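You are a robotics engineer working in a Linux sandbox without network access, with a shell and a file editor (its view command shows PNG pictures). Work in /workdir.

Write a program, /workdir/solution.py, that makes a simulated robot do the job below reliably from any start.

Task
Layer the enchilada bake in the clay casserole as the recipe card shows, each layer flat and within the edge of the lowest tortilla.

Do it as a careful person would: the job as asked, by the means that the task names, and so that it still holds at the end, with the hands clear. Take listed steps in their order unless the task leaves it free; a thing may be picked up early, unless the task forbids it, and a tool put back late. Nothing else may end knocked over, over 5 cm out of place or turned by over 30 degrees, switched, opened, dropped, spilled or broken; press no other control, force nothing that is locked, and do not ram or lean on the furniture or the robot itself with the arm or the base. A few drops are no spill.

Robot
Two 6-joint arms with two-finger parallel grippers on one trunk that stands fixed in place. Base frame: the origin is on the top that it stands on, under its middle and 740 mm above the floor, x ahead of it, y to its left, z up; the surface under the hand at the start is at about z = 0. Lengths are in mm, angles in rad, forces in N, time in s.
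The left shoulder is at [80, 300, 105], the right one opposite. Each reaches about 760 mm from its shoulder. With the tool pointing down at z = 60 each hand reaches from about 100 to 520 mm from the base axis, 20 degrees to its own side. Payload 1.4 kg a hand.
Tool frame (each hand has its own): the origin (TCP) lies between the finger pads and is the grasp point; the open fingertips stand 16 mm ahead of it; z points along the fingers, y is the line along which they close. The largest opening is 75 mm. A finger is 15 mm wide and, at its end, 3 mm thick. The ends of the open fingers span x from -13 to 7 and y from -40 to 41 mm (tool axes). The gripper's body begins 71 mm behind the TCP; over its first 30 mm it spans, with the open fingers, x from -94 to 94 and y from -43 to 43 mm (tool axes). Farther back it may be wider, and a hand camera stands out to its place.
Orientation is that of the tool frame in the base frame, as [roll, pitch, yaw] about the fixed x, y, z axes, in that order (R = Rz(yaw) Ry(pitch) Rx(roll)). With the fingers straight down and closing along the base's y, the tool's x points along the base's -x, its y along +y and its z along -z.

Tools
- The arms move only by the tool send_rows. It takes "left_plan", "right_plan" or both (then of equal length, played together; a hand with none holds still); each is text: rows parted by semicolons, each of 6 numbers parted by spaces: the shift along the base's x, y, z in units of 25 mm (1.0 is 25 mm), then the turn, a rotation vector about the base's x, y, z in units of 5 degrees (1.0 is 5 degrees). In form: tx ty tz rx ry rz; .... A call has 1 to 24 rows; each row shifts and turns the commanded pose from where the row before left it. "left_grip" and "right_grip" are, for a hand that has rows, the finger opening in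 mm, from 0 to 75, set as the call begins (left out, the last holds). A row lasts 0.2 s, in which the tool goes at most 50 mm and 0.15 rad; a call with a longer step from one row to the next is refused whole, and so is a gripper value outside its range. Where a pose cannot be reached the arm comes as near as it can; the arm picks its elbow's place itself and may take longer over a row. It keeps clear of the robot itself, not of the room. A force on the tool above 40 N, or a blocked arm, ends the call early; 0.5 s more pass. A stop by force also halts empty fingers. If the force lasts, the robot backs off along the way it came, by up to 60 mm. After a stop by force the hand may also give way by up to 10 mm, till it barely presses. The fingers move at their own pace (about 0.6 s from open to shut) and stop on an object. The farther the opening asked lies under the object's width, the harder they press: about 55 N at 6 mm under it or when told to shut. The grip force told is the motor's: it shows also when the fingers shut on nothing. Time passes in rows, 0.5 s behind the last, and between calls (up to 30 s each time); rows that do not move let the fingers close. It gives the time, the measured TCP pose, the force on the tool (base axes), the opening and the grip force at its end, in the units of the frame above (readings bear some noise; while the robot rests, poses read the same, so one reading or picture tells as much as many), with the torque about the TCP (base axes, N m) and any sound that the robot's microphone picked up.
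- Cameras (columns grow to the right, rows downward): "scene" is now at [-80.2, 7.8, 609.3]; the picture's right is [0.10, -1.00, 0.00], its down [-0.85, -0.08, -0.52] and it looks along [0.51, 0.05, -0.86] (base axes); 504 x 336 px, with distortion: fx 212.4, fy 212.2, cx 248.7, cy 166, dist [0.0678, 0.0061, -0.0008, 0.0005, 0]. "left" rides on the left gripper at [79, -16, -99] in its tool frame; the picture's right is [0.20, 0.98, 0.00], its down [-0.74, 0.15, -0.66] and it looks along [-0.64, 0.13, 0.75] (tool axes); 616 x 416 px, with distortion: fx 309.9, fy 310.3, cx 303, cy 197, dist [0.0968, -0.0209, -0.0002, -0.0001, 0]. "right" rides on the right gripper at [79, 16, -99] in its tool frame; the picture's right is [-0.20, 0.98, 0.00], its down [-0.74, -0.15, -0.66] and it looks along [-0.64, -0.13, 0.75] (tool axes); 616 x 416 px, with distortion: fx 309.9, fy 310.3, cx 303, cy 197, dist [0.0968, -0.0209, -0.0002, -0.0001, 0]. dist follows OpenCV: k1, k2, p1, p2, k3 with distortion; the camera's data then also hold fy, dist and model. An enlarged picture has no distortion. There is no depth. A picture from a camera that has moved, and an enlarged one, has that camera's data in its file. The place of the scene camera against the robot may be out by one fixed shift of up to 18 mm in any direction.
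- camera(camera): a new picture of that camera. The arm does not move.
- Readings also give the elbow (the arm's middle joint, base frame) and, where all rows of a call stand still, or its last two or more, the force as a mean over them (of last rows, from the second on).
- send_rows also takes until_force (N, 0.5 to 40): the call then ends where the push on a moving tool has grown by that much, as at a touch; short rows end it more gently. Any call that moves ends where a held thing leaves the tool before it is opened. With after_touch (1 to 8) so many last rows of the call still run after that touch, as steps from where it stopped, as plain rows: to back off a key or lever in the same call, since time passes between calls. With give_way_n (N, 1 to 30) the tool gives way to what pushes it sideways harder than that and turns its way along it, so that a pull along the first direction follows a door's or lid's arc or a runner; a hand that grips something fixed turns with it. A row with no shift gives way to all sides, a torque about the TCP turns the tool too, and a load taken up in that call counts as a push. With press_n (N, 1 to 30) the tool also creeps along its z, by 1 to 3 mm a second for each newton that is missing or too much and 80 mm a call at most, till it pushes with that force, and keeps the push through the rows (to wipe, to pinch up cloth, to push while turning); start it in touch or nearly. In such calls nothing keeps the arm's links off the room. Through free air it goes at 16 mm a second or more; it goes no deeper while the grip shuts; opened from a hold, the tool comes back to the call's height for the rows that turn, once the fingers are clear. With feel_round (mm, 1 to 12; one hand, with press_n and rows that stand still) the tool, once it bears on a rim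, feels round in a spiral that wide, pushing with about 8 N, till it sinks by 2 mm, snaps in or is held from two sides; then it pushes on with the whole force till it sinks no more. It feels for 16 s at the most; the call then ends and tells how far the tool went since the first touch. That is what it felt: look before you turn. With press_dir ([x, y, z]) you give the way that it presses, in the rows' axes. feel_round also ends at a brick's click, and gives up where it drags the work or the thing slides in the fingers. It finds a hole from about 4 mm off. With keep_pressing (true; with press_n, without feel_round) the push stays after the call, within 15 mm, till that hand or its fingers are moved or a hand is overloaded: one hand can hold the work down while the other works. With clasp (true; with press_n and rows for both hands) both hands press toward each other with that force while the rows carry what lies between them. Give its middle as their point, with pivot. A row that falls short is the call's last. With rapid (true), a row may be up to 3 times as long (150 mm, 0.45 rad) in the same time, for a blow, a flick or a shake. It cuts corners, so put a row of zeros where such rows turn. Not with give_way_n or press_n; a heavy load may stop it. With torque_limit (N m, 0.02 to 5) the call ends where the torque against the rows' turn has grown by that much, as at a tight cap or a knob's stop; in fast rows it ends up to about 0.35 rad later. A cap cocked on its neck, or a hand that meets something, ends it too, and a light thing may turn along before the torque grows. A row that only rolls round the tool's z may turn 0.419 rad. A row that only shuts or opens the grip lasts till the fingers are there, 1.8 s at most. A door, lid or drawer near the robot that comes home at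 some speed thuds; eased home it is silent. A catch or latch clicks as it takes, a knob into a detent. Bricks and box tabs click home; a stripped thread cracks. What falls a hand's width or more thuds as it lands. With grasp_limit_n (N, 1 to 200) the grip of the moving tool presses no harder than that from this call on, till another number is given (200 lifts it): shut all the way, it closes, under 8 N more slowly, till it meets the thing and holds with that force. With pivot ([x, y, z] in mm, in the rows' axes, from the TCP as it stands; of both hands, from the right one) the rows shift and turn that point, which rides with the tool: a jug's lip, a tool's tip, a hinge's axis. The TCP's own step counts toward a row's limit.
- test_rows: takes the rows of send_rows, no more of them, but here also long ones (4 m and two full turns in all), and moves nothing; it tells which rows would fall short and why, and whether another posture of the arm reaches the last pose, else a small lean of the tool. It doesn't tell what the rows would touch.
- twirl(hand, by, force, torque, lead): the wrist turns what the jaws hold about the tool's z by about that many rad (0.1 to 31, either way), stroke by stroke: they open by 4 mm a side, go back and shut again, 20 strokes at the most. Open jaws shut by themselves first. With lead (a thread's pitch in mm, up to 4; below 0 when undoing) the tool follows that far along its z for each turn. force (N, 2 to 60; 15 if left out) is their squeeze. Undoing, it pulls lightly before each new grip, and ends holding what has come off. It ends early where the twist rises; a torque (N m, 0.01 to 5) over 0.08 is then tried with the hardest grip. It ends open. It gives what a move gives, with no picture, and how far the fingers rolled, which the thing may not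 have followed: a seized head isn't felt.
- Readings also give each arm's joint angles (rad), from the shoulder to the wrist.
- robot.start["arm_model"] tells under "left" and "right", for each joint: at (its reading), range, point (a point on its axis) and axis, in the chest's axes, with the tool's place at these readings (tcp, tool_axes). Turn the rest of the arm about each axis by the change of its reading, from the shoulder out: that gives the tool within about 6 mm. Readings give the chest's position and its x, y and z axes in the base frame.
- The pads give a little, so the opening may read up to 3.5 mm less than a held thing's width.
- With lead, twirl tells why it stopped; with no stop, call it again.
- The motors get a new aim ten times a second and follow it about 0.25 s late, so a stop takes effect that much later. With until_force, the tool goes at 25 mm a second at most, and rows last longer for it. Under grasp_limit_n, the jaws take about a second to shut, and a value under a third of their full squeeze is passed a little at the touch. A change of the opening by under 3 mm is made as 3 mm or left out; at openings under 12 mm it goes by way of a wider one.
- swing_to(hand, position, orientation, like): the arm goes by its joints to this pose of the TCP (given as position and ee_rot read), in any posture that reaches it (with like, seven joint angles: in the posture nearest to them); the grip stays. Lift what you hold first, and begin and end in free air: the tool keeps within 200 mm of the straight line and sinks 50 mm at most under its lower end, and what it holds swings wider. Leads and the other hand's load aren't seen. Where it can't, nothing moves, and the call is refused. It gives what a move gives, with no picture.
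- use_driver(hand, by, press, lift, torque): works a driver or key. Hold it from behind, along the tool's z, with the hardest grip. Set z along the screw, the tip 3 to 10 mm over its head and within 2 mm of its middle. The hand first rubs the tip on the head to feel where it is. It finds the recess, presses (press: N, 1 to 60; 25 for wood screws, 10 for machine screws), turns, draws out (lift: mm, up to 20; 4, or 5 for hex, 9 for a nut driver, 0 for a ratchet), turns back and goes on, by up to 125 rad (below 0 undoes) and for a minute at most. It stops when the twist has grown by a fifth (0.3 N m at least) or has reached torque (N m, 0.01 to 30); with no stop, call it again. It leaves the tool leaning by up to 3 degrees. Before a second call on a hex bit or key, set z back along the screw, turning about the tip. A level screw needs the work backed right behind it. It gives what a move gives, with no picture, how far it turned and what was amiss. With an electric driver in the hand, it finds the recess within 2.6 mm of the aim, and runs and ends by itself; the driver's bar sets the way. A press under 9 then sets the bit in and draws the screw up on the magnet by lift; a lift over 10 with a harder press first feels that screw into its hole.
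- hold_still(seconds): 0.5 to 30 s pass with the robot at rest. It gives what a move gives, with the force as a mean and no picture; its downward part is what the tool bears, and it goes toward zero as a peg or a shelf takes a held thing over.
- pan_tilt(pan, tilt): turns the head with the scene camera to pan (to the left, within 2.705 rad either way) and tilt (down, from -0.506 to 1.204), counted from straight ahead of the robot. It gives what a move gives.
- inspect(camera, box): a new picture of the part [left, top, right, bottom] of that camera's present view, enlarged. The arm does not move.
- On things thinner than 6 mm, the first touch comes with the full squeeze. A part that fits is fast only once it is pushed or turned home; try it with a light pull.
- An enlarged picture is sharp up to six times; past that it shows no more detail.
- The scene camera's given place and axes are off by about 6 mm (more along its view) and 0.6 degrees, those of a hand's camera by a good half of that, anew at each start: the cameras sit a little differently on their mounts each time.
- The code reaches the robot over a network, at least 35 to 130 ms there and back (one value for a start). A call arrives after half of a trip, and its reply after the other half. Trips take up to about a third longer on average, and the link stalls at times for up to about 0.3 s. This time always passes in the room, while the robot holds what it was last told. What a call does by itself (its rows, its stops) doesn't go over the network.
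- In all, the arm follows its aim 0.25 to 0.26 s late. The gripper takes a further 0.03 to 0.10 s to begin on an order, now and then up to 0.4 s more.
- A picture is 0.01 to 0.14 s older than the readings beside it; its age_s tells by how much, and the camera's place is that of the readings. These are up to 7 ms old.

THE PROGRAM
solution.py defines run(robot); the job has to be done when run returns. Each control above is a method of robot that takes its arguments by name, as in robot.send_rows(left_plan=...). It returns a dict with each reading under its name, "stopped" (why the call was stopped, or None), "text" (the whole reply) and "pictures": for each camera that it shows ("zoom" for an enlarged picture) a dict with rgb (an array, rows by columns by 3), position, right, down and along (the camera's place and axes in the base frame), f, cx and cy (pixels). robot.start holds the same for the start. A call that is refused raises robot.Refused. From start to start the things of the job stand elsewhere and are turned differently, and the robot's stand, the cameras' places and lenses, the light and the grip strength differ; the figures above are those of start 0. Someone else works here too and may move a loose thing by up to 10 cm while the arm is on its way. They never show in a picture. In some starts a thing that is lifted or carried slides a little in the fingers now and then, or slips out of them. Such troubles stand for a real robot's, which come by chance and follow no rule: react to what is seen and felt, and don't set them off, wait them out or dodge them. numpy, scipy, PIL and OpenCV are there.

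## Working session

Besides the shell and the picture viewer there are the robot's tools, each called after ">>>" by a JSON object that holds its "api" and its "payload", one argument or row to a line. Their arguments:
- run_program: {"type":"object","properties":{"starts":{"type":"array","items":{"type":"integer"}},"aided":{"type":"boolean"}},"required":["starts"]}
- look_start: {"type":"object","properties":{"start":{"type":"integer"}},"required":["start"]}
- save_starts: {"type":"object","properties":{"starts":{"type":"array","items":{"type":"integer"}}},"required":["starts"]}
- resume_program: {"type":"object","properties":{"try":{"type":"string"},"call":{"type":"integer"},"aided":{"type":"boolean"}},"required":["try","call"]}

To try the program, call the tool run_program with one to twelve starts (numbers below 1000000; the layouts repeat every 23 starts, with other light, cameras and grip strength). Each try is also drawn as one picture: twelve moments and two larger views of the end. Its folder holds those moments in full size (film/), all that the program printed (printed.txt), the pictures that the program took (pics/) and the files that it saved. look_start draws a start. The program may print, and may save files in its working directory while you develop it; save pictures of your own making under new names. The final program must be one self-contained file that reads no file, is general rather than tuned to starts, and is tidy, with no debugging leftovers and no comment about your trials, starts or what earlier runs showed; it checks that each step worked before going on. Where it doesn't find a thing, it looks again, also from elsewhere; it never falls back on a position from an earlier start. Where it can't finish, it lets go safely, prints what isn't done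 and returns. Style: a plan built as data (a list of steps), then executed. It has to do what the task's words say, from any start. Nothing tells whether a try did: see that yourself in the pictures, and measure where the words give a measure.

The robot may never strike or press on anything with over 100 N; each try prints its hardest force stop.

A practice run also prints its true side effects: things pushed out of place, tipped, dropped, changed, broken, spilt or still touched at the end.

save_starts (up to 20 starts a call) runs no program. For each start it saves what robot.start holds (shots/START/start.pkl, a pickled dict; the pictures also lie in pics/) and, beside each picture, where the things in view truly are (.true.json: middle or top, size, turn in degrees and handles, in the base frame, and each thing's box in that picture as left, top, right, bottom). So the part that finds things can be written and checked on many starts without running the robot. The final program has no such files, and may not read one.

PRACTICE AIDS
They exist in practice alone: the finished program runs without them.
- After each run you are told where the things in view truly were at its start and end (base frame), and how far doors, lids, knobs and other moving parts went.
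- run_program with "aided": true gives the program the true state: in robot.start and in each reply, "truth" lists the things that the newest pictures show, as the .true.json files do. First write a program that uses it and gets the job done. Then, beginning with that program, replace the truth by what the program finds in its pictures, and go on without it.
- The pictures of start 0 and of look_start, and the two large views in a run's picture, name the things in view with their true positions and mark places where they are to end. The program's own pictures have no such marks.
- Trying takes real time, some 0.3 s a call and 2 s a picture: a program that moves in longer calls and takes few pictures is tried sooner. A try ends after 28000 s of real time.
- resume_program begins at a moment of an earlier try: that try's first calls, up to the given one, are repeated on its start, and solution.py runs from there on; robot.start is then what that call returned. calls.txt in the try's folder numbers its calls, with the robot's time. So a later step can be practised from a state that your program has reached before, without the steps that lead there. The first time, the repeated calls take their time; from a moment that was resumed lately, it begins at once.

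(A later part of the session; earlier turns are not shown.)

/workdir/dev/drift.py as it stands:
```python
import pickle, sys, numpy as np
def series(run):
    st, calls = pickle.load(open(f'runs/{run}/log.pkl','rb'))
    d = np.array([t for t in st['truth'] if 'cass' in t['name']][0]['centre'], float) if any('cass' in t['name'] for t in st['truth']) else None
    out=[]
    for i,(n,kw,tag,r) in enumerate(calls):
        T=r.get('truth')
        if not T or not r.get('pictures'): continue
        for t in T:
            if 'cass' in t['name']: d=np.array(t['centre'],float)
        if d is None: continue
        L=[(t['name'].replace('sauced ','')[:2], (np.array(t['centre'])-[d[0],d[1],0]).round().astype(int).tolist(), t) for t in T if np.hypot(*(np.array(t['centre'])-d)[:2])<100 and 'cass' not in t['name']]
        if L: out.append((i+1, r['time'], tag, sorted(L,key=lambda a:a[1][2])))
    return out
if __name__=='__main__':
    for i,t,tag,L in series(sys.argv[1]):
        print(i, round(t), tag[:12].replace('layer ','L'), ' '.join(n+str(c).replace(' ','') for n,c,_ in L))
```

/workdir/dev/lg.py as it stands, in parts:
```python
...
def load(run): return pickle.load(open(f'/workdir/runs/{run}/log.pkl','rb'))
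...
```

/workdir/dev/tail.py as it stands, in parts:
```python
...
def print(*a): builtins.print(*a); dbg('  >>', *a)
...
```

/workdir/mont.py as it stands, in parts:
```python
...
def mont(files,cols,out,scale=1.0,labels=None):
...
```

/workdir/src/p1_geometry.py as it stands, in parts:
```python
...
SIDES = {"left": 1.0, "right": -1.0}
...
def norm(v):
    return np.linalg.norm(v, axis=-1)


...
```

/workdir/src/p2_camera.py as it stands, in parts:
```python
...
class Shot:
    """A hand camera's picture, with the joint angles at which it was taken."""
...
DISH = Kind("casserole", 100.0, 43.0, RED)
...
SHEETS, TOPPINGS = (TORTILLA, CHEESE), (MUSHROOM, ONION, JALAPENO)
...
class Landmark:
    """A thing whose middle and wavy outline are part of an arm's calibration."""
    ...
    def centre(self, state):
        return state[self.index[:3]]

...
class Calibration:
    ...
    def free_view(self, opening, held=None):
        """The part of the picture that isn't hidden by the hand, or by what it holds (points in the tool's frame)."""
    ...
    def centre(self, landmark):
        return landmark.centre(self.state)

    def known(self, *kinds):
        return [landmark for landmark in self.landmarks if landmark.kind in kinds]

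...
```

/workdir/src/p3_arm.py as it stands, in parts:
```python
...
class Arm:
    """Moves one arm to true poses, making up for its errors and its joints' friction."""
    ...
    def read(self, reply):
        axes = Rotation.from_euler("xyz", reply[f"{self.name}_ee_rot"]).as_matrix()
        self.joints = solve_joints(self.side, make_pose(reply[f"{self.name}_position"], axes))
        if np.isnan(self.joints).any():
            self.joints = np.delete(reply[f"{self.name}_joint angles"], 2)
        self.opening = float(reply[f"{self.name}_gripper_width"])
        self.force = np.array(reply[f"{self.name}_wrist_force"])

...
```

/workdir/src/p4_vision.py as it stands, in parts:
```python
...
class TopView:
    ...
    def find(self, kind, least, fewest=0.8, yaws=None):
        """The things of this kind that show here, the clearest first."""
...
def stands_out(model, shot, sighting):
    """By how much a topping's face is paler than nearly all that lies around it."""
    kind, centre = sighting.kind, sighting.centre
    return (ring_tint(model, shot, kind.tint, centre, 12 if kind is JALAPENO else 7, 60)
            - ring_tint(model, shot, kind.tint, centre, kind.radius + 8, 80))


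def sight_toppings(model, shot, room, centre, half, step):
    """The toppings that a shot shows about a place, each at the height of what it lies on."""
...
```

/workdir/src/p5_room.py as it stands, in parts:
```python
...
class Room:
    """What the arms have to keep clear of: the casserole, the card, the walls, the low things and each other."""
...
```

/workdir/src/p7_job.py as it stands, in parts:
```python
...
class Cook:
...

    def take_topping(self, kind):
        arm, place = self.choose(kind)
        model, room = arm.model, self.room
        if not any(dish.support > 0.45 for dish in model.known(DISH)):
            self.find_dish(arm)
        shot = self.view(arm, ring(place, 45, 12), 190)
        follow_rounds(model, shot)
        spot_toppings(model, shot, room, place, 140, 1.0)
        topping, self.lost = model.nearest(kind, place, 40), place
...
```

```bash
cd /workdir && python - <<'EOF'
import re
s=open('dev/drift.py').read()
s=s.replace("        T=r.get('truth')\n","        T=r.get('truth'); now=r.get('time', now)\n").replace("    out=[]\n","    out=[]; now=0\n").replace("r['time'], tag","now, tag")
open('dev/drift.py','w').write(s)
EOF
python dev/drift.py 015_start0 | cut -c1-170
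```

```text
80 116 L1, tor to[45,-19,127]
84 124 L1, tor to[14,-3,11]
92 134 check L to[8,-1,8]
96 142 L2, che to[8,-1,8]
99 146 L2, che to[8,-1,8]
103 153 L2, che to[8,-1,8]
109 159 L2, che to[8,-1,8]
114 172 L2, che to[8,-1,8] ch[35,24,116]
117 178 L2, che to[8,-1,8] ch[16,-3,13]
125 187 check L to[6,-4,8] ch[11,-10,10]
128 192 L3, mus to[6,-4,8] ch[11,-10,10]
131 196 L3, mus to[6,-4,8] ch[11,-10,10]
134 204 L3, mus to[6,-4,8] ch[11,-10,10]
144 219 L3, mus to[6,-4,8] ch[11,-10,10] mu[-17,-42,75]
150 226 L3, mus to[-20,19,10] ch[-27,22,13] mu[-9,-33,16]
153 232 L3, mus to[-20,19,10] ch[-27,22,13] mu[-9,-33,16]
156 237 L3, mus to[-20,19,10] ch[-27,22,13] mu[-9,-33,16]
163 248 L3, mus to[-20,19,10] ch[-27,22,13] mu[-9,-33,16] mu[-15,14,77]
170 257 L3, mus to[-23,18,10] ch[-32,20,14] mu[-1,31,16] mu[-13,-35,16]
173 263 L3, mus to[-23,18,10] ch[-32,20,14] mu[-1,31,16] mu[-13,-35,16]
176 269 L3, mus to[-23,18,10] ch[-32,20,14] mu[-1,31,16] mu[-13,-35,16]
183 282 L3, mus to[-23,18,10] ch[-32,20,14] mu[-1,31,16] mu[-13,-35,16] mu[33,-17,79]
189 289 L3, mus to[-23,18,10] ch[-32,20,14] mu[40,-4,14] mu[-1,31,16] mu[-13,-35,16]
192 294 check L to[-23,18,10] ch[-32,20,14] mu[40,-4,14] mu[-1,31,16] mu[-13,-35,16]
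196 303 L4, tor to[-23,18,10] ch[-32,20,14] mu[40,-4,14] mu[-1,31,16] mu[-13,-35,16]
199 306 L4, tor to[-23,18,10] ch[-32,20,14] mu[40,-4,14] mu[-1,31,16] mu[-13,-35,16]
203 312 L4, tor to[-23,18,10] ch[-32,20,14] mu[40,-4,14] mu[-1,31,16] mu[-13,-35,16]
208 316 L4, tor to[-23,18,10] ch[-32,20,14] mu[40,-4,14] mu[-1,31,16] mu[-13,-35,16]
212 325 L4, tor to[-23,18,10] ch[-32,20,14] mu[40,-4,14] mu[-1,31,16] mu[-13,-35,16] to[53,-21,132]
215 332 L4, tor to[-23,18,10] ch[-32,21,14] mu[40,-3,14] mu[-1,31,16] mu[-13,-35,16] to[17,-4,22]
221 339 check L to[-23,18,10] ch[-32,20,14] mu[40,-3,14] mu[-1,30,16] mu[-13,-35,16] to[12,-1,18]
225 348 L5, che to[-23,18,10] ch[-32,20,14] mu[40,-3,14] mu[-1,30,16] mu[-13,-35,16] to[12,-1,18]
228 352 L5, che to[-23,18,10] ch[-32,20,14] mu[40,-3,14] mu[-1,30,16] mu[-13,-35,16] to[12,-1,18]
232 360 L5, che to[-23,18,10] ch[-32,20,14] mu[40,-3,14] mu[-1,30,16] mu[-13,-35,16] to[12,-1,18]
237 364 L5, che to[-23,18,10] ch[-32,20,14] mu[40,-3,14] mu[-1,30,16] mu[-13,-35,16] to[12,-1,18]
242 377 L5, che to[-23,18,10] ch[-32,20,14] mu[40,-3,14] mu[-1,30,16] mu[-13,-35,16] to[12,-1,18] ch[28,30,111]
245 383 L5, che to[-23,18,10] ch[-32,20,14] mu[40,-3,14] mu[-1,30,16] mu[-13,-35,16] to[12,-1,18] ch[11,3,26]
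251 391 check L to[-23,18,10] ch[-32,20,14] mu[40,-3,14] mu[-1,30,16] mu[-13,-35,16] to[12,-1,18] ch[7,-3,22]
254 395 L6, oni to[-23,18,10] ch[-32,20,14] mu[40,-3,14] mu[-1,30,16] mu[-13,-35,16] to[12,-1,18] ch[7,-3,22]
257 404 L6, oni to[-23,18,10] ch[-32,20,14] mu[40,-3,14] mu[-1,30,16] mu[-13,-35,16] to[12,-1,18] ch[7,-3,22]
268 420 L6, oni to[-23,18,10] ch[-32,20,14] mu[40,-3,14] mu[-1,30,16] mu[-13,-35,16] to[12,-1,18] ch[7,-3,22] on[-16,-36,88]
275 428 L6, oni to[-23,19,10] ch[-32,22,14] mu[39,-5,14] mu[0,30,16] mu[-16,-34,16] to[-12,15,20] ch[-26,31,25] on[-5,-28,29]
278 434 L6, oni to[-23,19,10] ch[-32,22,14] mu[39,-5,14] mu[0,30,16] mu[-16,-34,16] to[-12,15,20] ch[-26,31,25] on[-5,-28,29]
281 440 L6, oni to[-23,19,10] ch[-32,22,14] mu[39,-5,14] mu[0,30,16] mu[-16,-34,16] to[-12,15,20] ch[-26,31,25] on[-5,-28,29]
285 449 L6, oni to[-23,19,10] ch[-32,22,14] mu[39,-5,14] mu[0,30,16] mu[-16,-34,16] to[-12,15,20] ch[-26,31,25] on[-5,-28,29]
289 458 L6, oni to[-23,19,10] ch[-32,22,14] mu[39,-5,14] mu[0,30,16] mu[-16,-34,16] to[-12,15,20] ch[-26,31,25] on[-5,-28,29]
300 477 L6, oni to[-23,19,10] ch[-32,22,14] mu[39,-5,14] mu[0,30,16] mu[-16,-34,16] to[-12,15,20] ch[-26,31,25] on[-5,-28,29] on[-32,19,90]
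305 483 L6, oni to[-23,19,10] ch[-32,22,14] mu[39,-5,14] mu[-16,-34,16] mu[0,30,17] to[-12,15,20] ch[-26,31,25] on[-5,-28,29] on[-6,27,31]
309 492 L6, oni to[-23,19,10] ch[-32,22,14] mu[39,-5,14] mu[-16,-34,16] mu[0,30,17] to[-12,15,20] ch[-26,31,25] on[-5,-28,29] on[-6,27,31]
312 499 L6, oni to[-23,19,10] ch[-32,22,14] mu[39,-5,14] mu[-16,-34,16] mu[0,30,17] to[-12,15,20] ch[-26,31,25] on[-5,-28,29] on[-6,27,31]
316 509 L6, oni to[-23,19,10] ch[-32,22,14] mu[39,-5,14] mu[-16,-34,16] mu[0,30,17] to[-12,15,20] ch[-26,31,25] on[-5,-28,29] on[-6,27,31]
319 517 L6, oni to[-23,19,10] ch[-32,22,14] mu[39,-5,14] mu[-16,-34,16] mu[0,30,17] to[-12,15,20] ch[-26,31,25] on[-5,-28,29] on[-6,27,31]
324 529 L6, oni to[-23,19,10] ch[-32,22,14] mu[39,-5,14] mu[-16,-34,16] mu[0,30,17] to[-12,15,20] ch[-26,31,25] on[-5,-28,29] on[-6,27,31]
327 535 L6, oni to[-23,19,10] ch[-32,22,14] mu[39,-5,14] mu[-16,-34,16] mu[0,30,17] to[-12,15,20] ch[-26,31,25] on[-5,-28,29] on[-6,27,31]
336 548 L6, oni to[-23,19,10] ch[-32,22,14] mu[39,-5,14] mu[-16,-34,16] mu[0,30,17] to[-12,15,20] ch[-26,31,25] on[-5,-28,29] on[-6,27,31] on[33,-19,89]
341 554 L6, oni to[-23,19,10] ch[-32,22,14] mu[39,-5,14] mu[0,30,16] mu[-16,-34,16] to[-12,15,20] ch[-26,31,24] on[42,-6,26] on[-5,-27,29] on[-6,27,31]
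344 559 check L to[-23,19,10] ch[-32,22,14] mu[39,-5,14] mu[0,30,16] mu[-16,-34,16] to[-12,15,20] ch[-26,31,24] on[42,-6,26] on[-5,-27,29] on[-6,27,31]
348 567 L7, tor to[-23,19,10] ch[-32,22,14] mu[39,-5,14] mu[0,30,16] mu[-16,-34,16] to[-12,15,20] ch[-26,31,24] on[42,-6,26] on[-5,-27,29] on[-6,27,31]
351 570 L7, tor to[-23,19,10] ch[-32,22,14] mu[39,-5,14] mu[0,30,16] mu[-16,-34,16] to[-12,15,20] ch[-26,31,24] on[42,-6,26] on[-5,-27,29] on[-6,27,31]
355 576 L7, tor to[-23,19,10] ch[-32,22,14] mu[39,-5,14] mu[0,30,16] mu[-16,-34,16] to[-12,15,20] ch[-26,31,24] on[42,-6,26] on[-5,-27,29] on[-6,27,31]
360 581 L7, tor to[-23,19,10] ch[-32,22,14] mu[39,-5,14] mu[0,30,16] mu[-16,-34,16] to[-12,15,20] ch[-26,31,24] on[42,-6,26] on[-5,-27,29] on[-6,27,31]
366 598 L7, tor to[-23,19,10] ch[-32,22,14] mu[39,-5,14] mu[0,30,16] mu[-16,-34,16] to[-12,15,20] ch[-26,31,24] on[42,-6,26] on[-5,-27,29] on[-6,27,31] to[56,-22,126]
369 604 L7, tor to[-23,19,10] ch[-32,22,14] mu[39,-5,14] mu[0,30,16] mu[-16,-34,16] to[-12,15,20] ch[-26,31,24] on[42,-5,26] on[-5,-27,29] to[20,-4,31] on[-6,28,31]
375 612 check L to[-23,19,10] ch[-32,22,14] mu[39,-5,14] mu[0,30,16] mu[-16,-34,16] to[-12,15,20] ch[-26,31,24] on[42,-6,26] to[16,0,28] on[-5,-27,29] on[-6,27,30]
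380 625 L8, che to[-23,19,10] ch[-32,22,14] mu[39,-5,14] mu[0,30,16] mu[-16,-34,16] to[-12,15,20] ch[-26,31,24] on[42,-6,26] to[16,0,28] on[-5,-27,29] on[-6,27,30]
383 628 L8, che to[-23,19,10] ch[-32,22,14] mu[39,-5,14] mu[0,30,16] mu[-16,-34,16] to[-12,15,20] ch[-26,31,24] on[42,-6,26] to[16,0,28] on[-5,-27,29] on[-6,27,30]
387 635 L8, che to[-23,19,10] ch[-32,22,14] mu[39,-5,14] mu[0,30,16] mu[-16,-34,16] to[-12,15,20] ch[-26,31,24] on[42,-6,26] to[16,0,28] on[-5,-27,29] on[-6,27,30]
394 642 L8, che to[-23,19,10] ch[-32,22,14] mu[39,-5,14] mu[0,30,16] mu[-16,-34,16] to[-12,15,20] ch[-26,31,24] on[42,-6,26] to[16,0,28] on[-5,-27,29] on[-6,27,30]
400 660 L8, che to[-23,19,10] ch[-32,22,14] mu[39,-5,14] mu[0,30,16] mu[-16,-34,16] to[-12,15,20] ch[-26,31,24] on[42,-6,26] to[16,0,28] on[-5,-27,29] on[-6,27,30] ch[30,
403 665 L8, che to[-23,19,10] ch[-32,22,14] mu[39,-5,14] mu[0,30,16] mu[-16,-34,16] to[-12,15,20] ch[-26,31,24] on[42,-6,26] to[16,-1,28] on[-5,-28,29] on[-6,27,30] ch[12
410 674 check L to[-23,19,10] ch[-32,22,14] mu[39,-5,14] mu[0,30,16] mu[-16,-34,16] to[-12,15,20] ch[-26,31,24] on[42,-6,26] to[16,-1,28] on[-5,-28,29] on[-6,27,30] ch[10
413 678 L9, jal to[-23,19,10] ch[-32,22,14] mu[39,-5,14] mu[0,30,16] mu[-16,-34,16] to[-12,15,20] ch[-26,31,24] on[42,-6,26] to[16,-1,28] on[-5,-28,29] on[-6,27,30] ch[10
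416 687 L9, jal to[-23,19,10] ch[-32,22,14] mu[39,-5,14] mu[0,30,16] mu[-16,-34,16] to[-12,15,20] ch[-26,31,24] on[42,-6,26] to[16,-1,28] on[-5,-28,29] on[-6,27,30] ch[10
420 694 L9, jal to[-23,19,10] ch[-32,22,14] mu[39,-5,14] mu[0,30,16] mu[-16,-34,16] to[-12,15,20] ch[-26,31,24] on[42,-6,26] to[16,-1,28] on[-5,-28,29] on[-6,27,30] ch[10
423 700 L9, jal to[-23,19,10] ch[-32,22,14] mu[39,-5,14] mu[0,30,16] mu[-16,-34,16] to[-12,15,20] ch[-26,31,24] on[42,-6,26] to[16,-1,28] on[-5,-28,29] on[-6,27,30] ch[10
432 714 L9, jal to[-23,19,10] ch[-32,22,14] mu[39,-5,14] mu[0,30,16] mu[-16,-34,16] to[-12,15,20] ch[-26,31,24] on[42,-6,26] to[16,-1,28] on[-5,-28,29] on[-6,27,30] ch[10
439 722 L9, jal to[-22,19,10] ch[-31,22,13] mu[40,-5,14] mu[1,30,16] mu[-14,-35,16] to[-11,14,19] ch[-26,30,24] on[9,-32,26] on[43,-6,26] to[21,-3,27] on[-5,26,31] ch[31,
443 730 L9, jal to[-22,19,10] ch[-31,22,13] mu[40,-5,14] mu[1,30,16] mu[-14,-35,16] to[-11,14,19] ch[-26,30,24] on[9,-32,26] on[43,-6,26] to[21,-3,27] on[-5,26,31] ch[31,
446 737 L9, jal to[-22,19,10] ch[-31,22,13] mu[40,-5,14] mu[1,30,16] mu[-14,-35,16] to[-11,14,19] ch[-26,30,24] on[9,-32,26] on[43,-6,26] to[21,-3,27] on[-5,26,31] ch[31,
456 753 L9, jal to[-22,19,10] ch[-31,22,13] mu[40,-5,14] mu[1,30,16] mu[-14,-35,16] to[-11,14,19] ch[-26,30,24] on[9,-32,26] on[43,-6,26] to[21,-3,27] on[-5,26,31] ch[31,
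463 762 L9, jal to[-22,19,10] ch[-31,22,13] mu[39,-5,14] mu[-15,-35,15] mu[0,31,16] to[-10,14,19] ch[-25,30,24] on[42,-4,26] to[21,-3,27] on[9,-31,27] on[-6,26,30] ch[31,
466 768 L9, jal to[-22,19,10] ch[-31,22,13] mu[39,-5,14] mu[-15,-35,15] mu[0,31,16] to[-10,14,19] ch[-25,30,24] on[42,-4,26] to[21,-3,27] on[9,-31,27] on[-6,26,30] ch[31,
469 773 L9, jal to[-22,19,10] ch[-31,22,13] mu[39,-5,14] mu[-15,-35,15] mu[0,31,16] to[-10,14,19] ch[-25,30,24] on[42,-4,26] to[21,-3,27] on[9,-31,27] on[-6,26,30] ch[31,
473 781 L9, jal to[-22,19,10] ch[-31,22,13] mu[39,-5,14] mu[-15,-35,15] mu[0,31,16] to[-10,14,19] ch[-25,30,24] on[42,-4,26] to[21,-3,27] on[9,-31,27] on[-6,26,30] ch[31,
476 786 L9, jal to[-22,19,10] ch[-31,22,13] mu[39,-5,14] mu[-15,-35,15] mu[0,31,16] to[-10,14,19] ch[-25,30,24] on[42,-4,26] to[21,-3,27] on[9,-31,27] on[-6,26,30] ch[31,
480 795 L9, jal to[-22,19,10] ch[-31,22,13] mu[39,-5,14] mu[-15,-35,15] mu[0,31,16] to[-10,14,19] ch[-25,30,24] on[42,-4,26] to[21,-3,27] on[9,-31,27] on[-6,26,30] ch[31,
483 801 L9, jal to[-22,19,10] ch[-31,22,13] mu[39,-5,14] mu[-15,-35,15] mu[0,31,16] to[-10,14,19] ch[-25,30,24] on[42,-4,26] to[21,-3,27] on[9,-31,27] on[-6,26,30] ch[31,
486 806 L9, jal to[-22,19,10] ch[-31,22,13] mu[39,-5,14] mu[-15,-35,15] mu[0,31,16] to[-10,14,19] ch[-25,30,24] on[42,-4,26] to[21,-3,27] on[9,-31,27] on[-6,26,30] ch[31,
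489 811 L9, jal to[-22,19,10] ch[-31,22,13] mu[39,-5,14] mu[-15,-35,15] mu[0,31,16] to[-10,14,19] ch[-25,30,24] on[42,-4,26] to[21,-3,27] on[9,-31,27] on[-6,26,30] ch[31,
493 818 L9, jal to[-22,19,10] ch[-31,22,13] mu[39,-5,14] mu[-15,-35,15] mu[0,31,16] to[-10,14,19] ch[-25,30,24] on[42,-4,26] to[21,-3,27] on[9,-31,27] on[-6,26,30] ch[31,
496 823 L9, jal to[-22,19,10] ch[-31,22,13] mu[39,-5,14] mu[-15,-35,15] mu[0,31,16] to[-10,14,19] ch[-25,30,24] on[42,-4,26] to[21,-3,27] on[9,-31,27] on[-6,26,30] ch[31,
499 830 L9, jal to[-22,19,10] ch[-31,22,13] mu[39,-5,14] mu[-15,-35,15] mu[0,31,16] to[-10,14,19] ch[-25,30,24] on[42,-4,26] to[21,-3,27] on[9,-31,27] on[-6,26,30] ch[31,
503 839 L9, jal to[-22,19,10] ch[-31,22,13] mu[39,-5,14] mu[-15,-35,15] mu[0,31,16] to[-10,14,19] ch[-25,30,24] on[42,-4,26] to[21,-3,27] on[9,-31,27] on[-6,26,30] ch[31,
508 852 L9, jal to[-22,19,10] ch[-31,22,13] mu[39,-5,14] mu[-15,-35,15] mu[0,31,16] to[-10,14,19] ch[-25,30,24] on[42,-4,26] to[21,-3,27] on[9,-31,27] on[-6,26,30] ch[31,
511 858 L9, jal to[-22,19,10] ch[-31,22,13] mu[39,-5,14] mu[-15,-35,15] mu[0,31,16] to[-10,14,19] ch[-25,30,24] on[42,-4,26] to[21,-3,27] on[9,-31,27] on[-6,26,30] ch[31,
514 864 L9, jal to[-22,19,10] ch[-31,22,13] mu[39,-5,14] mu[-15,-35,15] mu[0,31,16] to[-10,14,19] ch[-25,30,24] on[42,-4,26] to[21,-3,27] on[9,-31,27] on[-6,26,30] ch[31,
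517 872 L9, jal to[-22,19,10] ch[-31,22,13] mu[39,-5,14] mu[-15,-35,15] mu[0,31,16] to[-10,14,19] ch[-25,30,24] on[42,-4,26] to[21,-3,27] on[9,-31,27] on[-6,26,30] ch[31,
521 880 L9, jal to[-22,19,10] ch[-31,22,13] mu[39,-5,14] mu[-15,-35,15] mu[0,31,16] to[-10,14,19] ch[-25,30,24] on[42,-4,26] to[21,-3,27] on[9,-31,27] on[-6,26,30] ch[31,
525 891 L9, jal to[-22,19,10] ch[-31,22,13] mu[39,-5,14] mu[-15,-35,15] mu[0,31,16] to[-10,14,19] ch[-25,30,24] on[42,-4,26] to[21,-3,27] on[9,-31,27] on[-6,26,30] ch[31,
529 903 L9, jal to[-22,19,10] ch[-31,22,13] mu[39,-5,14] mu[-15,-35,15] mu[0,31,16] to[-10,14,19] ch[-25,30,24] on[42,-4,26] to[21,-3,27] on[9,-31,27] on[-6,26,30] ch[31,
534 917 L9, jal to[-22,19,10] ch[-31,22,13] mu[39,-5,14] mu[-15,-35,15] mu[0,31,16] to[-10,14,19] ch[-25,30,24] on[42,-4,26] to[21,-3,27] on[9,-31,27] on[-6,26,30] ch[31,
537 924 L9, jal to[-22,19,10] ch[-31,22,13] mu[39,-5,14] mu[-15,-35,15] mu[0,31,16] to[-10,14,19] ch[-25,30,24] on[42,-4,26] to[21,-3,27] on[9,-31,27] on[-6,26,30] ch[31,
540 931 L9, jal to[-22,19,10] ch[-31,22,13] mu[39,-5,14] mu[-15,-35,15] mu[0,31,16] to[-10,14,19] ch[-25,30,24] on[42,-4,26] to[21,-3,27] on[9,-31,27] on[-6,26,30] ch[31,
543 936 L9, jal to[-22,19,10] ch[-31,22,13] mu[39,-5,14] mu[-15,-35,15] mu[0,31,16] to[-10,14,19] ch[-25,30,24] on[42,-4,26] to[21,-3,27] on[9,-31,27] on[-6,26,30] ch[31,
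547 944 L9, jal to[-22,19,10] ch[-31,22,13] mu[39,-5,14] mu[-15,-35,15] mu[0,31,16] to[-10,14,19] ch[-25,30,24] on[42,-4,26] to[21,-3,27] on[9,-31,27] on[-6,26,30] ch[31,
550 950 L9, jal to[-22,19,10] ch[-31,22,13] mu[39,-5,14] mu[-15,-35,15] mu[0,31,16] to[-10,14,19] ch[-25,30,24] on[42,-4,26] to[21,-3,27] on[9,-31,27] on[-6,26,30] ch[31,
554 959 L9, jal to[-22,19,10] ch[-31,22,13] mu[39,-5,14] mu[-15,-35,15] mu[0,31,16] to[-10,14,19] ch[-25,30,24] on[42,-4,26] to[21,-3,27] on[9,-31,27] on[-6,26,30] ch[31,
557 964 L9, jal to[-22,19,10] ch[-31,22,13] mu[39,-5,14] mu[-15,-35,15] mu[0,31,16] to[-10,14,19] ch[-25,30,24] on[42,-4,26] to[21,-3,27] on[9,-31,27] on[-6,26,30] ch[31,
561 975 L9, jal to[-22,19,10] ch[-31,22,13] mu[39,-5,14] mu[-15,-35,15] mu[0,31,16] to[-10,14,19] ch[-25,30,24] on[42,-4,26] to[21,-3,27] on[9,-31,27] on[-6,26,30] ch[31,
564 981 L9, jal to[-22,19,10] ch[-31,22,13] mu[39,-5,14] mu[-15,-35,15] mu[0,31,16] to[-10,14,19] ch[-25,30,24] on[42,-4,26] to[21,-3,27] on[9,-31,27] on[-6,26,30] ch[31,
567 986 L9, jal to[-22,19,10] ch[-31,22,13] mu[39,-5,14] mu[-15,-35,15] mu[0,31,16] to[-10,14,19] ch[-25,30,24] on[42,-4,26] to[21,-3,27] on[9,-31,27] on[-6,26,30] ch[31,
570 993 L9, jal to[-22,19,10] ch[-31,22,13] mu[39,-5,14] mu[-15,-35,15] mu[0,31,16] to[-10,14,19] ch[-25,30,24] on[42,-4,26] to[21,-3,27] on[9,-31,27] on[-6,26,30] ch[31,
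577 1005 L9, jal to[-22,19,10] ch[-31,22,13] mu[39,-5,14] mu[-15,-35,15] mu[0,31,16] to[-10,14,19] ch[-25,30,24] on[42,-4,26] to[21,-3,27] on[9,-31,27] on[-6,26,30] ch[31
584 1013 L9, jal to[-22,19,10] ch[-31,22,13] mu[39,-5,14] mu[0,31,16] mu[-15,-35,16] to[-10,14,19] ch[-25,30,24] on[9,-32,26] on[42,-5,26] to[21,-3,27] ch[29,-12,31] on[-
587 1019 check L to[-22,19,10] ch[-31,22,13] mu[39,-5,14] mu[0,31,16] mu[-15,-35,16] to[-10,14,19] ch[-25,30,24] on[9,-32,26] on[42,-5,26] to[21,-3,27] ch[29,-12,31] on[-
```

```bash
cd /workdir && python - <<'EOF'
import pickle, numpy as np
st, calls = pickle.load(open('runs/015_start0/log.pkl','rb'))
for a,b in ((143,150),(267,275)):
  for i in range(a,b):
    n,kw,tag,r=calls[i]
    if n!='send_rows': print(i+1,n); continue
    rows=np.array([[float(v) for v in x.split()] for x in kw['right_plan'].split(';')])
    T=[(t['name'][:9],np.round(t['centre']).astype(int).tolist()) for t in r['truth'] if np.hypot(t['centre'][0]-352,t['centre'][1]-129)<100 and 'cass' not in t['name'] and t['centre'][2]>(0 if a<200 else 17)]
    print(i+1,r['time'],len(rows),(rows.sum(0)[:3]*25).round(1),kw.get('right_grip'),r['right_position'],r['right_wrist_force'],r['right_gripper_width'],r['right_gripper_force'],T)
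EOF
python dev/drift.py 015_start5 | awk '{k=$0; sub(/^[0-9]+ [0-9]+ [^ ]+ [^ ]+ /,"",k); gsub(/(mu|on|ja)\[[^]]*\]/,"",k); gsub(/ +/," ",k); if(k!=p) print $1,$2,$3,$4,k; p=k}' | cut -c1-130 | head -40
```

```text
144 camera
145 221.6 7 [  3.3  12.5 -65.1] None [338.0, 99.8, 35.8] [3.9, 4.2, 3.4] 32.0 5.2 [('sauced to', [341, 139, 8]), ('cheese sl', [344, 133, 10]), ('mushroom ', [343, 102, 16])]
146 222.6 2 [-0.8 -1.1 -2.4] None [338.7, 99.6, 34.3] [-0.5, -0.4, 3.0] 32.0 6.0 [('sauced to', [325, 153, 12]), ('cheese sl', [318, 156, 17]), ('mushroom ', [344, 102, 15])]
147 223.8 2 [0. 0. 0.] 44.6 [338.5, 99.6, 34.2] [-0.7, -1.3, 1.2] 45.2 0.3 [('sauced to', [332, 149, 10]), ('cheese sl', [324, 152, 13]), ('mushroom ', [345, 98, 16])]
148 225.7 6 [  1.3 -10.3  78.7] None [333.6, 86.7, 88.9] [-0.4, 0.6, -2.3] 44.9 0.1 [('sauced to', [332, 148, 10]), ('cheese sl', [325, 151, 13]), ('mushroom ', [343, 96, 16])]
149 226.5 1 [0. 0. 0.] None [333.6, 86.7, 88.9] [-0.2, 1.1, -1.8] 44.9 0.1 [('sauced to', [332, 148, 10]), ('cheese sl', [325, 151, 13]), ('mushroom ', [343, 96, 16])]
150 camera
268 camera
269 421.8 7 [  9.1   8.9 -64.3] None [339.0, 100.4, 49.9] [-0.9, -0.6, 1.3] 21.4 5.9 [('sauced to', [363, 129, 18]), ('cheese sl', [356, 129, 23]), ('onion sli', [343, 104, 30])]
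270 422.7 2 [-0.1 -0.1 -1.3] None [340.6, 101.3, 49.1] [0.8, 1.7, 2.8] 21.4 7.1 [('sauced to', [338, 145, 20]), ('cheese sl', [326, 157, 24]), ('onion sli', [345, 105, 29])]
271 423.7 2 [0.7 1.  4.1] None [339.8, 99.9, 48.8] [-1.8, -3.7, -0.5] 21.4 5.5 [('sauced to', [338, 145, 20]), ('cheese sl', [324, 162, 25]), ('onion sli', [344, 103, 29])]
272 425.3 2 [0. 0. 0.] 33.4 [339.9, 99.9, 49.1] [0.2, 0.4, 0.2] 33.3 0.1 [('sauced to', [340, 144, 20]), ('cheese sl', [326, 160, 25]), ('onion sli', [347, 101, 29])]
273 427.1 6 [-8.7 -9.8 74. ] None [331.7, 87.6, 106.4] [0.2, -1.1, -1.6] 33.3 0.1 [('sauced to', [340, 144, 20]), ('cheese sl', [326, 160, 25]), ('onion sli', [347, 101, 29])]
274 427.9 1 [0. 0. 0.] None [331.7, 87.6, 106.5] [0.0, 0.4, -3.0] 33.3 0.0 [('sauced to', [340, 144, 20]), ('cheese sl', [326, 160, 25]), ('onion sli', [347, 101, 29])]
275 camera
77 111 L1, tor to[40,-28,133]
81 118 L1, tor to[4,-7,13]
88 127 check L to[-3,-1,9]
110 159 L2, che to[-3,-1,9] ch[23,-23,110]
113 165 L2, che to[-3,-1,8] ch[6,-8,15]
119 172 check L to[-3,-1,8] ch[-1,-4,10]
157 247 L3, mus to[-3,-1,8] ch[-1,-4,10] 
231 370 L3, mus to[5,15,8] ch[10,21,10] 
255 407 L4, tor to[5,15,8] ch[10,21,10] to[37,-28,132]
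259 415 L4, tor to[5,15,8] ch[10,21,10] to[4,-4,23]
266 423 check L to[5,15,8] ch[10,21,10] to[-3,1,18]
288 466 L5, che to[5,15,8] ch[10,21,10] to[-3,1,18] ch[14,31,115]
291 472 L5, che to[5,15,8] ch[10,21,10] to[-3,2,18] ch[1,7,26]
297 479 check L to[5,15,8] ch[10,21,10] to[-3,2,18] ch[-3,0,23]
311 507 L6, oni to[5,15,8] ch[10,21,10] to[-3,2,18] ch[-3,0,23] 
317 514 L6, oni to[4,18,8] ch[9,24,10] to[-6,12,18] ch[-6,12,23] 
358 581 L6, oni to[4,18,8] ch[9,24,10] to[-6,11,18] ch[-6,12,23] 
388 636 L7, tor to[4,18,8] ch[9,24,10] to[-6,11,18] ch[-6,12,23] to[32,-32,128]
391 643 L7, tor to[4,18,8] ch[9,24,10] to[-6,12,18] ch[-7,12,23] to[-2,-11,36]
398 651 check L to[4,18,8] ch[9,24,10] to[-6,11,18] ch[-7,12,23] to[-6,-7,29] 
425 704 L8, che to[4,18,8] ch[9,24,10] to[-6,11,18] ch[-7,12,23] to[-6,-7,29] ch[14,35,113]
428 709 L8, che to[4,18,8] ch[9,24,10] to[-6,11,18] ch[-7,12,22] to[-7,-8,29] ch[0,12,40]
435 718 check L to[4,18,8] ch[9,24,10] to[-6,11,18] ch[-7,12,23] to[-7,-9,29] ch[-4,2,37]
466 772 L9, jal to[4,18,8] ch[9,24,10] to[-6,11,18] ch[-7,12,23] to[-7,-9,29] ch[-4,2,37] 
473 780 L9, jal to[4,18,8] ch[9,24,10] to[-6,11,18] ch[-7,12,23] to[-7,-10,29] ch[19,1,34] 
498 818 L9, jal to[2,17,8] ch[8,24,10] to[-8,11,18] ch[-9,12,22] to[-12,-10,29] ch[5,-1,36] 
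```

```bash
cd /workdir && ls runs/015_start0/pics | grep png | sed -n 28,42p | tr '\n' ' '; cat mont.py | head -20
```

```text
111_left.png 116_right.png 120_right.png 124_right.png 131_right.png 137_right.png 141_right.png 150_right.png 153_right.png 156_right.png 160_right.png 171_right.png 178_right.png 181_right.png 184_right.png import cv2,sys,numpy as np
def mont(files,cols,out,scale=1.0,labels=None):
    ims=[cv2.imread(f) if isinstance(f,str) else f for f in files]
    ims=[cv2.resize(i,None,fx=scale,fy=scale,interpolation=cv2.INTER_CUBIC if scale>1 else cv2.INTER_AREA) for i in ims]
    h=max(i.shape[0] for i in ims);w=max(i.shape[1] for i in ims)
    rows=(len(ims)+cols-1)//cols
    M=np.zeros((rows*h,cols*w,3),np.uint8)
    for k,i in enumerate(ims):
        r,c=divmod(k,cols);M[r*h:r*h+i.shape[0],c*w:c*w+i.shape[1]]=i
        if labels: cv2.putText(M,str(labels[k]),(c*w+4,r*h+16),0,0.55,(255,255,0),2)
    cv2.imwrite(out,M)
if __name__=='__main__':
    out,cols,scale=sys.argv[1],int(sys.argv[2]),float(sys.argv[3])
    import os
    mont(sys.argv[4:],cols,out,scale,[os.path.basename(f)[:-4] for f in sys.argv[4:]])
```

```bash
cd /workdir && cat > dev/rp.py <<'EOF'
"""Replay helper: Run(name) gives snaps with shots and models."""
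import pickle, glob, os, sys, json, numpy as np, cv2
os.environ['OMP_NUM_THREADS']='1'
sys.path.insert(0,'/workdir')
exec(''.join(open(f).read() for f in sorted(glob.glob('/workdir/src/p*.py'))))
from mont import mont
np.set_printoptions(precision=1, suppress=True, linewidth=170)
KINDS={k.name:k for k in (DISH,*SHEETS,*TOPPINGS)}
def rgb(f): return cv2.imread(f)[...,::-1].copy()
class Run:
    def __init__(s,name):
        s.dir=f'/workdir/runs/{name}'; s.name=name
        s.st,s.calls=pickle.load(open(s.dir+'/log.pkl','rb')); s.snaps=pickle.load(open(s.dir+'/snaps.pkl','rb'))
        files=[f for f in sorted(glob.glob(s.dir+'/pics/*.png'),key=lambda f:int(os.path.basename(f).split('_')[0])) if not os.path.basename(f).startswith('000')]
        cams=[i for i,c in enumerate(s.calls) if c[3].get('pictures')]
        s.file=dict(zip(cams,files))
        for c in s.st['pictures']: s.st['pictures'][c]['rgb']=rgb(f'{s.dir}/pics/000_{c}.png')
        class R: start=s.st
        s.R=R
    def arms(s,k,before=False):
        """both arms as at snap k (state right after the look, before any fitting)"""
        arms={n:Arm(s.R,n) for n in SIDES}
        for n,a in arms.items():
            sn=[x for x in s.snaps[:k+1] if x['h']==n]
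            if not sn: continue
            x=sn[-1]; m=a.model
            m.state=x['state'].copy(); m.covariance=x['cov'].astype(float); m.last=x['q']
            m.covariance=(m.covariance+m.covariance.T)/2+np.diag(np.diag(m.covariance))*1e-5
            m.landmarks=[Landmark(KINDS[nm],ix.copy(),y,su) for nm,ix,y,su in x['marks']]
            a.joints=a.aim=x['q']; a.opening=x['w']
        return arms
    def get(s,k):
        x=s.snaps[k]; arms=s.arms(k); a=arms[x['h']]
        room=Room(list(arms.values())); room.dish,room.card,room.back_wall,room.right_wall,room.racks=x['room']
        shot=Shot(rgb(s.file[x['i']]),x['q'],a.model.free_view(x['w']))
        return a,room,shot,x
    def truth(s,k): return s.calls[s.snaps[k]['i']][3].get('truth') or []
    def img(s,k): return cv2.imread(s.file[s.snaps[k]['i']])
    def list(s,f=lambda x:True):
        for k,x in enumerate(s.snaps):
            if f(x): print(k,x['i']+1,x['h'][0],x['step'][:28],'/'.join(x['fn'][:2]),round(x['w']))
EOF
cat > an30.py <<'EOF'
exec(open('dev/rp.py').read())
for name in ('015_start0','015_start5'):
    r=Run(name)
    for k,x in enumerate(r.snaps):
        if x['fn'][0]=='take_topping':
            a,room,shot,x=r.get(k); m=a.model
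            t=min(m.known(*TOPPINGS),key=lambda l:norm((m.centre(l)-a.tip)[:2]))
            view,S=sight_toppings(m,shot,room,m.centre(t),130,1.0)
            raw=[(s.kind.name[:2],round(float(s.score),2),round(float(stands_out(m,shot,s)),2),int(np.degrees(s.yaw))) for kd in TOPPINGS for s in view.find(kd,0.2) if norm((s.centre-m.centre(t))[:2])<25]
            T=[u for u in r.truth(k) if t.kind.name[:4] in u['name']]
            u=min(T,key=lambda u:norm(u['centre']-m.centre(t))) if T else None
            print(name[-1],k,t.kind.name[:2],m.centre(t).round(),int(np.degrees(t.yaw)),'true',u and (np.round(u['centre']),u['yaw']),raw,[(s.centre.round().tolist()) for s in S if norm((s.centre-m.centre(t))[:2])<25])
EOF
python an30.py
```

```text
0 34 mu [ 413. -298.   18.] 276 true (array([ 414., -299.,   13.]), -83.0) [('mu', 0.53, 0.24, 276), ('on', 0.38, 0.17, 276)] [[412.0, -298.0, 18.0]]
0 38 mu [ 413. -220.   18.] 264 true (array([ 414., -219.,   13.]), -90.0) [('mu', 0.46, 0.49, 264), ('on', 0.33, 0.35, 276)] [[412.0, -219.0, 18.0]]
0 42 mu [ 543. -336.   15.] 108 true (array([ 544., -336.,   13.]), 103.0) [('mu', 0.38, 0.1, 108), ('on', 0.34, 0.1, 84)] [[544.0, -336.0, 15.0]]
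0 61 on [ 508. -142.   18.] 216 true (array([ 511., -142.,   13.]), -139.0) [('mu', 0.21, 0.18, 216), ('on', 0.49, 0.25, 216)] [[507.0, -142.0, 18.0]]
0 65 on [496. -63.  10.] 288 true (array([515.,   5.,   5.]), -61.0) [('on', 0.25, -0.31, 96), ('on', 0.21, -0.28, 0)] []
0 67 on [ 593. -123.   10.] 84 true (array([ 596., -124.,    5.]), 88.0) [('mu', 0.22, 0.31, 108), ('on', 0.32, 0.29, 96)] [[594.0, -129.0, 10.0]]
0 73 on [512.   4.  10.] 300 true (array([515.,   5.,   5.]), -61.0) [('on', 0.64, -0.06, 300)] []
0 75 on [513.   6.  10.] 300 true (array([515.,   5.,   5.]), -61.0) [('mu', 0.23, 0.11, 12), ('on', 0.55, -0.03, 300)] []
0 94 ja [ 486. -207.   17.] 0 true (array([ 488., -209.,   13.]), -179.0) [('mu', 0.24, -0.44, 0), ('on', 0.25, -0.64, 0), ('ja', 0.3, 0.39, 0)] []
0 96 ja [434. -59.  10.] 0 true (array([436., -59.,   5.]), 172.0) [('mu', 0.23, -1.02, 336), ('on', 0.26, -1.21, 48), ('ja', 0.41, 0.39, 0)] [[434.0, -59.0, 10.0]]
0 100 ja [ 620. -340.    9.] 0 true (array([ 622., -341.,    5.]), 172.0) [('mu', 0.28, -0.91, 239), ('on', 0.35, -0.73, 348), ('ja', 0.21, 0.31, 0)] []
0 110 ja [ 484. -209.   18.] 0 true (array([ 488., -209.,   13.]), -179.0) [('mu', 0.24, -0.51, 336), ('on', 0.24, -0.6, 119), ('ja', 0.3, 0.41, 0)] []
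0 133 ja [ 484. -209.   18.] 0 true (array([ 488., -209.,   13.]), -179.0) [('mu', 0.24, -0.53, 24), ('on', 0.24, -0.63, 0), ('ja', 0.32, 0.39, 0)] [[485.0, -208.0, 18.0]]
5 34 mu [ 540. -302.   18.] 156 true (array([ 541., -303.,   13.]), 151.0) [('mu', 0.46, 0.59, 156), ('on', 0.36, 0.63, 156)] [[537.0, -302.0, 18.0]]
5 36 mu [ 620. -233.   10.] 108 true (array([ 621., -233.,    5.]), 110.0) [('mu', 0.44, -0.22, 108)] []
5 41 mu [ 455. -140.   18.] 132 true (array([ 456., -140.,   13.]), 132.0) [('mu', 0.48, 0.27, 132), ('on', 0.37, 0.25, 144)] [[454.0, -140.0, 18.0]]
5 45 mu [411.  -6.  10.] 168 true (array([412.,  -5.,   5.]), 171.0) [('mu', 0.55, 0.02, 168)] []
5 48 mu [411.  -7.  10.] 168 true (array([412.,  -5.,   5.]), 171.0) [('mu', 0.55, 0.03, 168)] []
5 52 mu [409.  -7.  10.] 168 true (array([412.,  -5.,   5.]), 171.0) [('mu', 0.53, 0.35, 168), ('on', 0.28, 0.29, 168)] [[405.0, -5.0, 10.0]]
5 71 on [ 397. -316.   16.] 36 true (array([ 397., -317.,   13.]), 38.0) [('mu', 0.2, -0.39, 48), ('on', 0.48, 0.12, 36)] [[396.0, -316.0, 17.0]]
5 75 on [391. -50.  10.] 312 true (array([391., -48.,   5.]), -44.0) [('mu', 0.22, 0.27, 24), ('on', 0.48, 0.21, 312)] [[390.0, -49.0, 10.0]]
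5 79 on [ 487. -414.   10.] 348 true (array([ 488., -414.,    5.]), -14.0) [('mu', 0.24, 0.14, 348), ('on', 0.44, 0.18, 348)] [[488.0, -411.0, 10.0]]
5 98 ja [ 454. -343.   13.] 0 true (array([ 454., -341.,   13.]), -58.0) [] []
5 100 ja [478. -69.  10.] 0 true (array([480., -68.,   5.]), -84.0) [('mu', 0.23, -0.79, 228), ('on', 0.29, -0.81, 59), ('ja', 0.43, 0.36, 0)] [[477.0, -68.0, 10.0]]
5 104 ja [493. -16.  10.] 0 true (array([495., -15.,   5.]), -86.0) [('mu', 0.22, -0.79, 204), ('on', 0.22, -0.96, 24), ('ja', 0.4, 0.35, 0)] [[492.0, -14.0, 10.0]]
```

```bash
cd /workdir && cat > an31.py <<'EOF'
exec(open('dev/rp.py').read())
R={n:Run('015_start'+n) for n in '05'}
L=[('0',73),('0',75),('0',94),('0',100),('5',36),('5',45),('5',97),('5',98),('5',110)]
mont([R[n].img(k) for n,k in L],3,'tmp/m.png',0.72,L)
EOF
python an31.py
```

```text
(no output)
```

View /workdir/tmp/m.png

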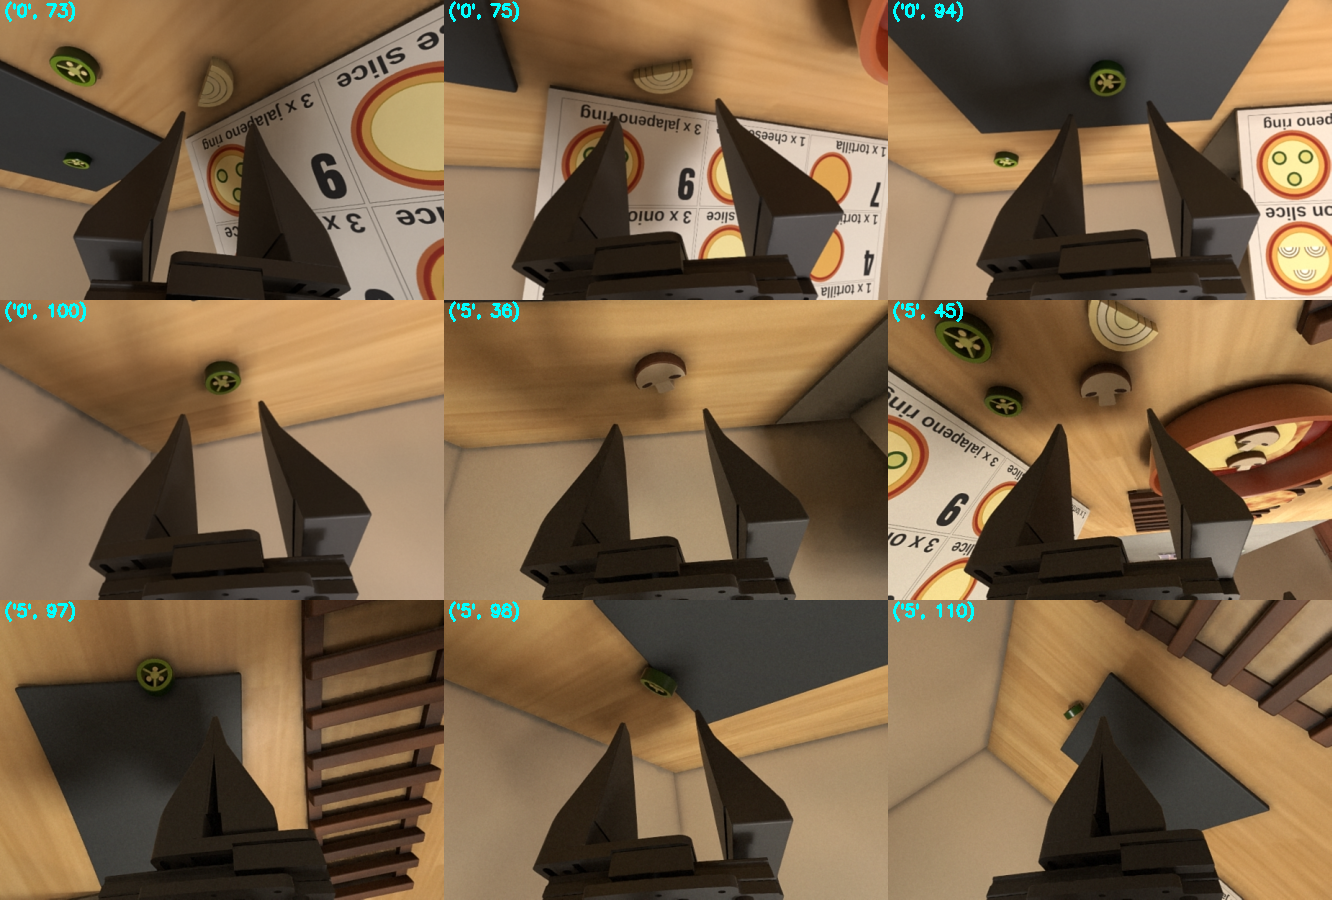

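```bash
cd /workdir && cat > an32.py <<'EOF'
exec(open('dev/rp.py').read())
r=Run('015_start5')
def show(a,b,name,near):
  for i in range(a,b):
    n,kw,tag,rep=r.calls[i]
    T=[t for t in rep['truth'] if name in t['name'] and norm((np.array(t['centre'])-near)[:2])<(60 if name=='jala' else 400)]
    T=[(np.round(t['centre']).astype(int).tolist(),t.get('tilt')) for t in T if name=='jala' or not (abs(t['centre'][0]-456)<3 or abs(t['centre'][0]-621)<3)]
    print(i+1,n[:4],rep.get('time'),kw.get('right_plan','').count(';')+1,kw.get('right_grip'),rep.get('right_position'),rep.get('right_gripper_width'),rep.get('right_gripper_force'),T)
i=r.snaps[97]['i']; show(i,i+10,'jala',np.array([454,-341,0]))
show(131,141,'mush',np.array([500,-200,0]))
print([t for t in r.truth(98) if 'jala' in t['name']][0])
print([t for t in r.truth(97) if 'board' in t['name']])
EOF
python an32.py
```

```text
438 came None 1 None None None None [([454, -341, 13], 38)]
439 send 731.5 24 46.0 [432.7, -335.8, 65.8] 45.8 0.2 [([454, -341, 13], 38)]
440 send 732.4 2 46.0 [437.1, -335.9, 67.6] 45.8 0.1 [([454, -341, 13], 38)]
441 send 733.2 1 None [437.1, -335.9, 67.5] 45.8 0.0 [([454, -341, 13], 38)]
442 came None 1 None None None None [([454, -341, 13], 38)]
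443 send 735.4 4 None [446.0, -341.0, 40.6] 45.8 0.0 [([454, -341, 13], 38)]
444 send 736.4 2 None [445.1, -339.1, 38.7] 45.8 0.1 [([454, -341, 13], 38)]
445 send 737.7 3 None [450.0, -342.5, 24.9] 45.8 0.1 [([454, -341, 13], 38)]
446 send 738.7 2 None [450.3, -342.0, 23.5] 45.8 0.0 [([454, -341, 13], 38)]
447 send 742.0 2 0.0 [452.1, -342.1, 23.4] 9.2 16.9 [([461, -345, 14], 91)]
132 send 199.5 2 None [529.5, -301.6, 39.8] 53.9 0.1 [([541, -303, 13], 0)]
133 send 200.5 2 None [532.6, -301.8, 43.8] 53.9 0.0 [([541, -303, 13], 0)]
134 send 201.7 3 None [533.7, -300.1, 25.2] 53.9 0.1 [([541, -303, 13], 0)]
135 send 202.6 2 None [535.4, -302.4, 25.9] 53.9 0.0 [([541, -303, 13], 0)]
136 send 203.6 2 None [535.8, -300.7, 26.9] 53.9 0.0 [([541, -303, 13], 0)]
137 send 206.0 2 0.0 [537.6, -300.2, 30.7] 30.4 4.0 [([541, -302, 13], 0)]
138 send 207.4 4 None [525.3, -300.7, 70.6] 30.4 4.6 [([529, -302, 53], 1)]
139 send 212.0 19 None [357.7, 27.3, 81.9] 0.0 16.0 [([412, -5, 5], 0)]
140 send 213.6 2 14.0 [357.2, 27.6, 82.0] 13.9 0.1 [([412, -5, 5], 0)]
141 send 215.4 6 None [358.0, 28.0, 133.6] 13.9 0.1 [([412, -5, 5], 0)]
{'name': 'jalapeno ring', 'centre': [495.0, -15.0, 5.0], 'size': [28.0, 28.0, 10.0], 'yaw': -86.0, 'tilt': 0, 'foot_top_z': [0.0, 10.0]}
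[{'name': 'filling board', 'centre': [471.0, -219.0, 4.0], 'size': [240.0, 175.0, 8.0], 'yaw': -90.0, 'tilt': 0, 'foot_top_z': [0.0, 8.0]}]
```

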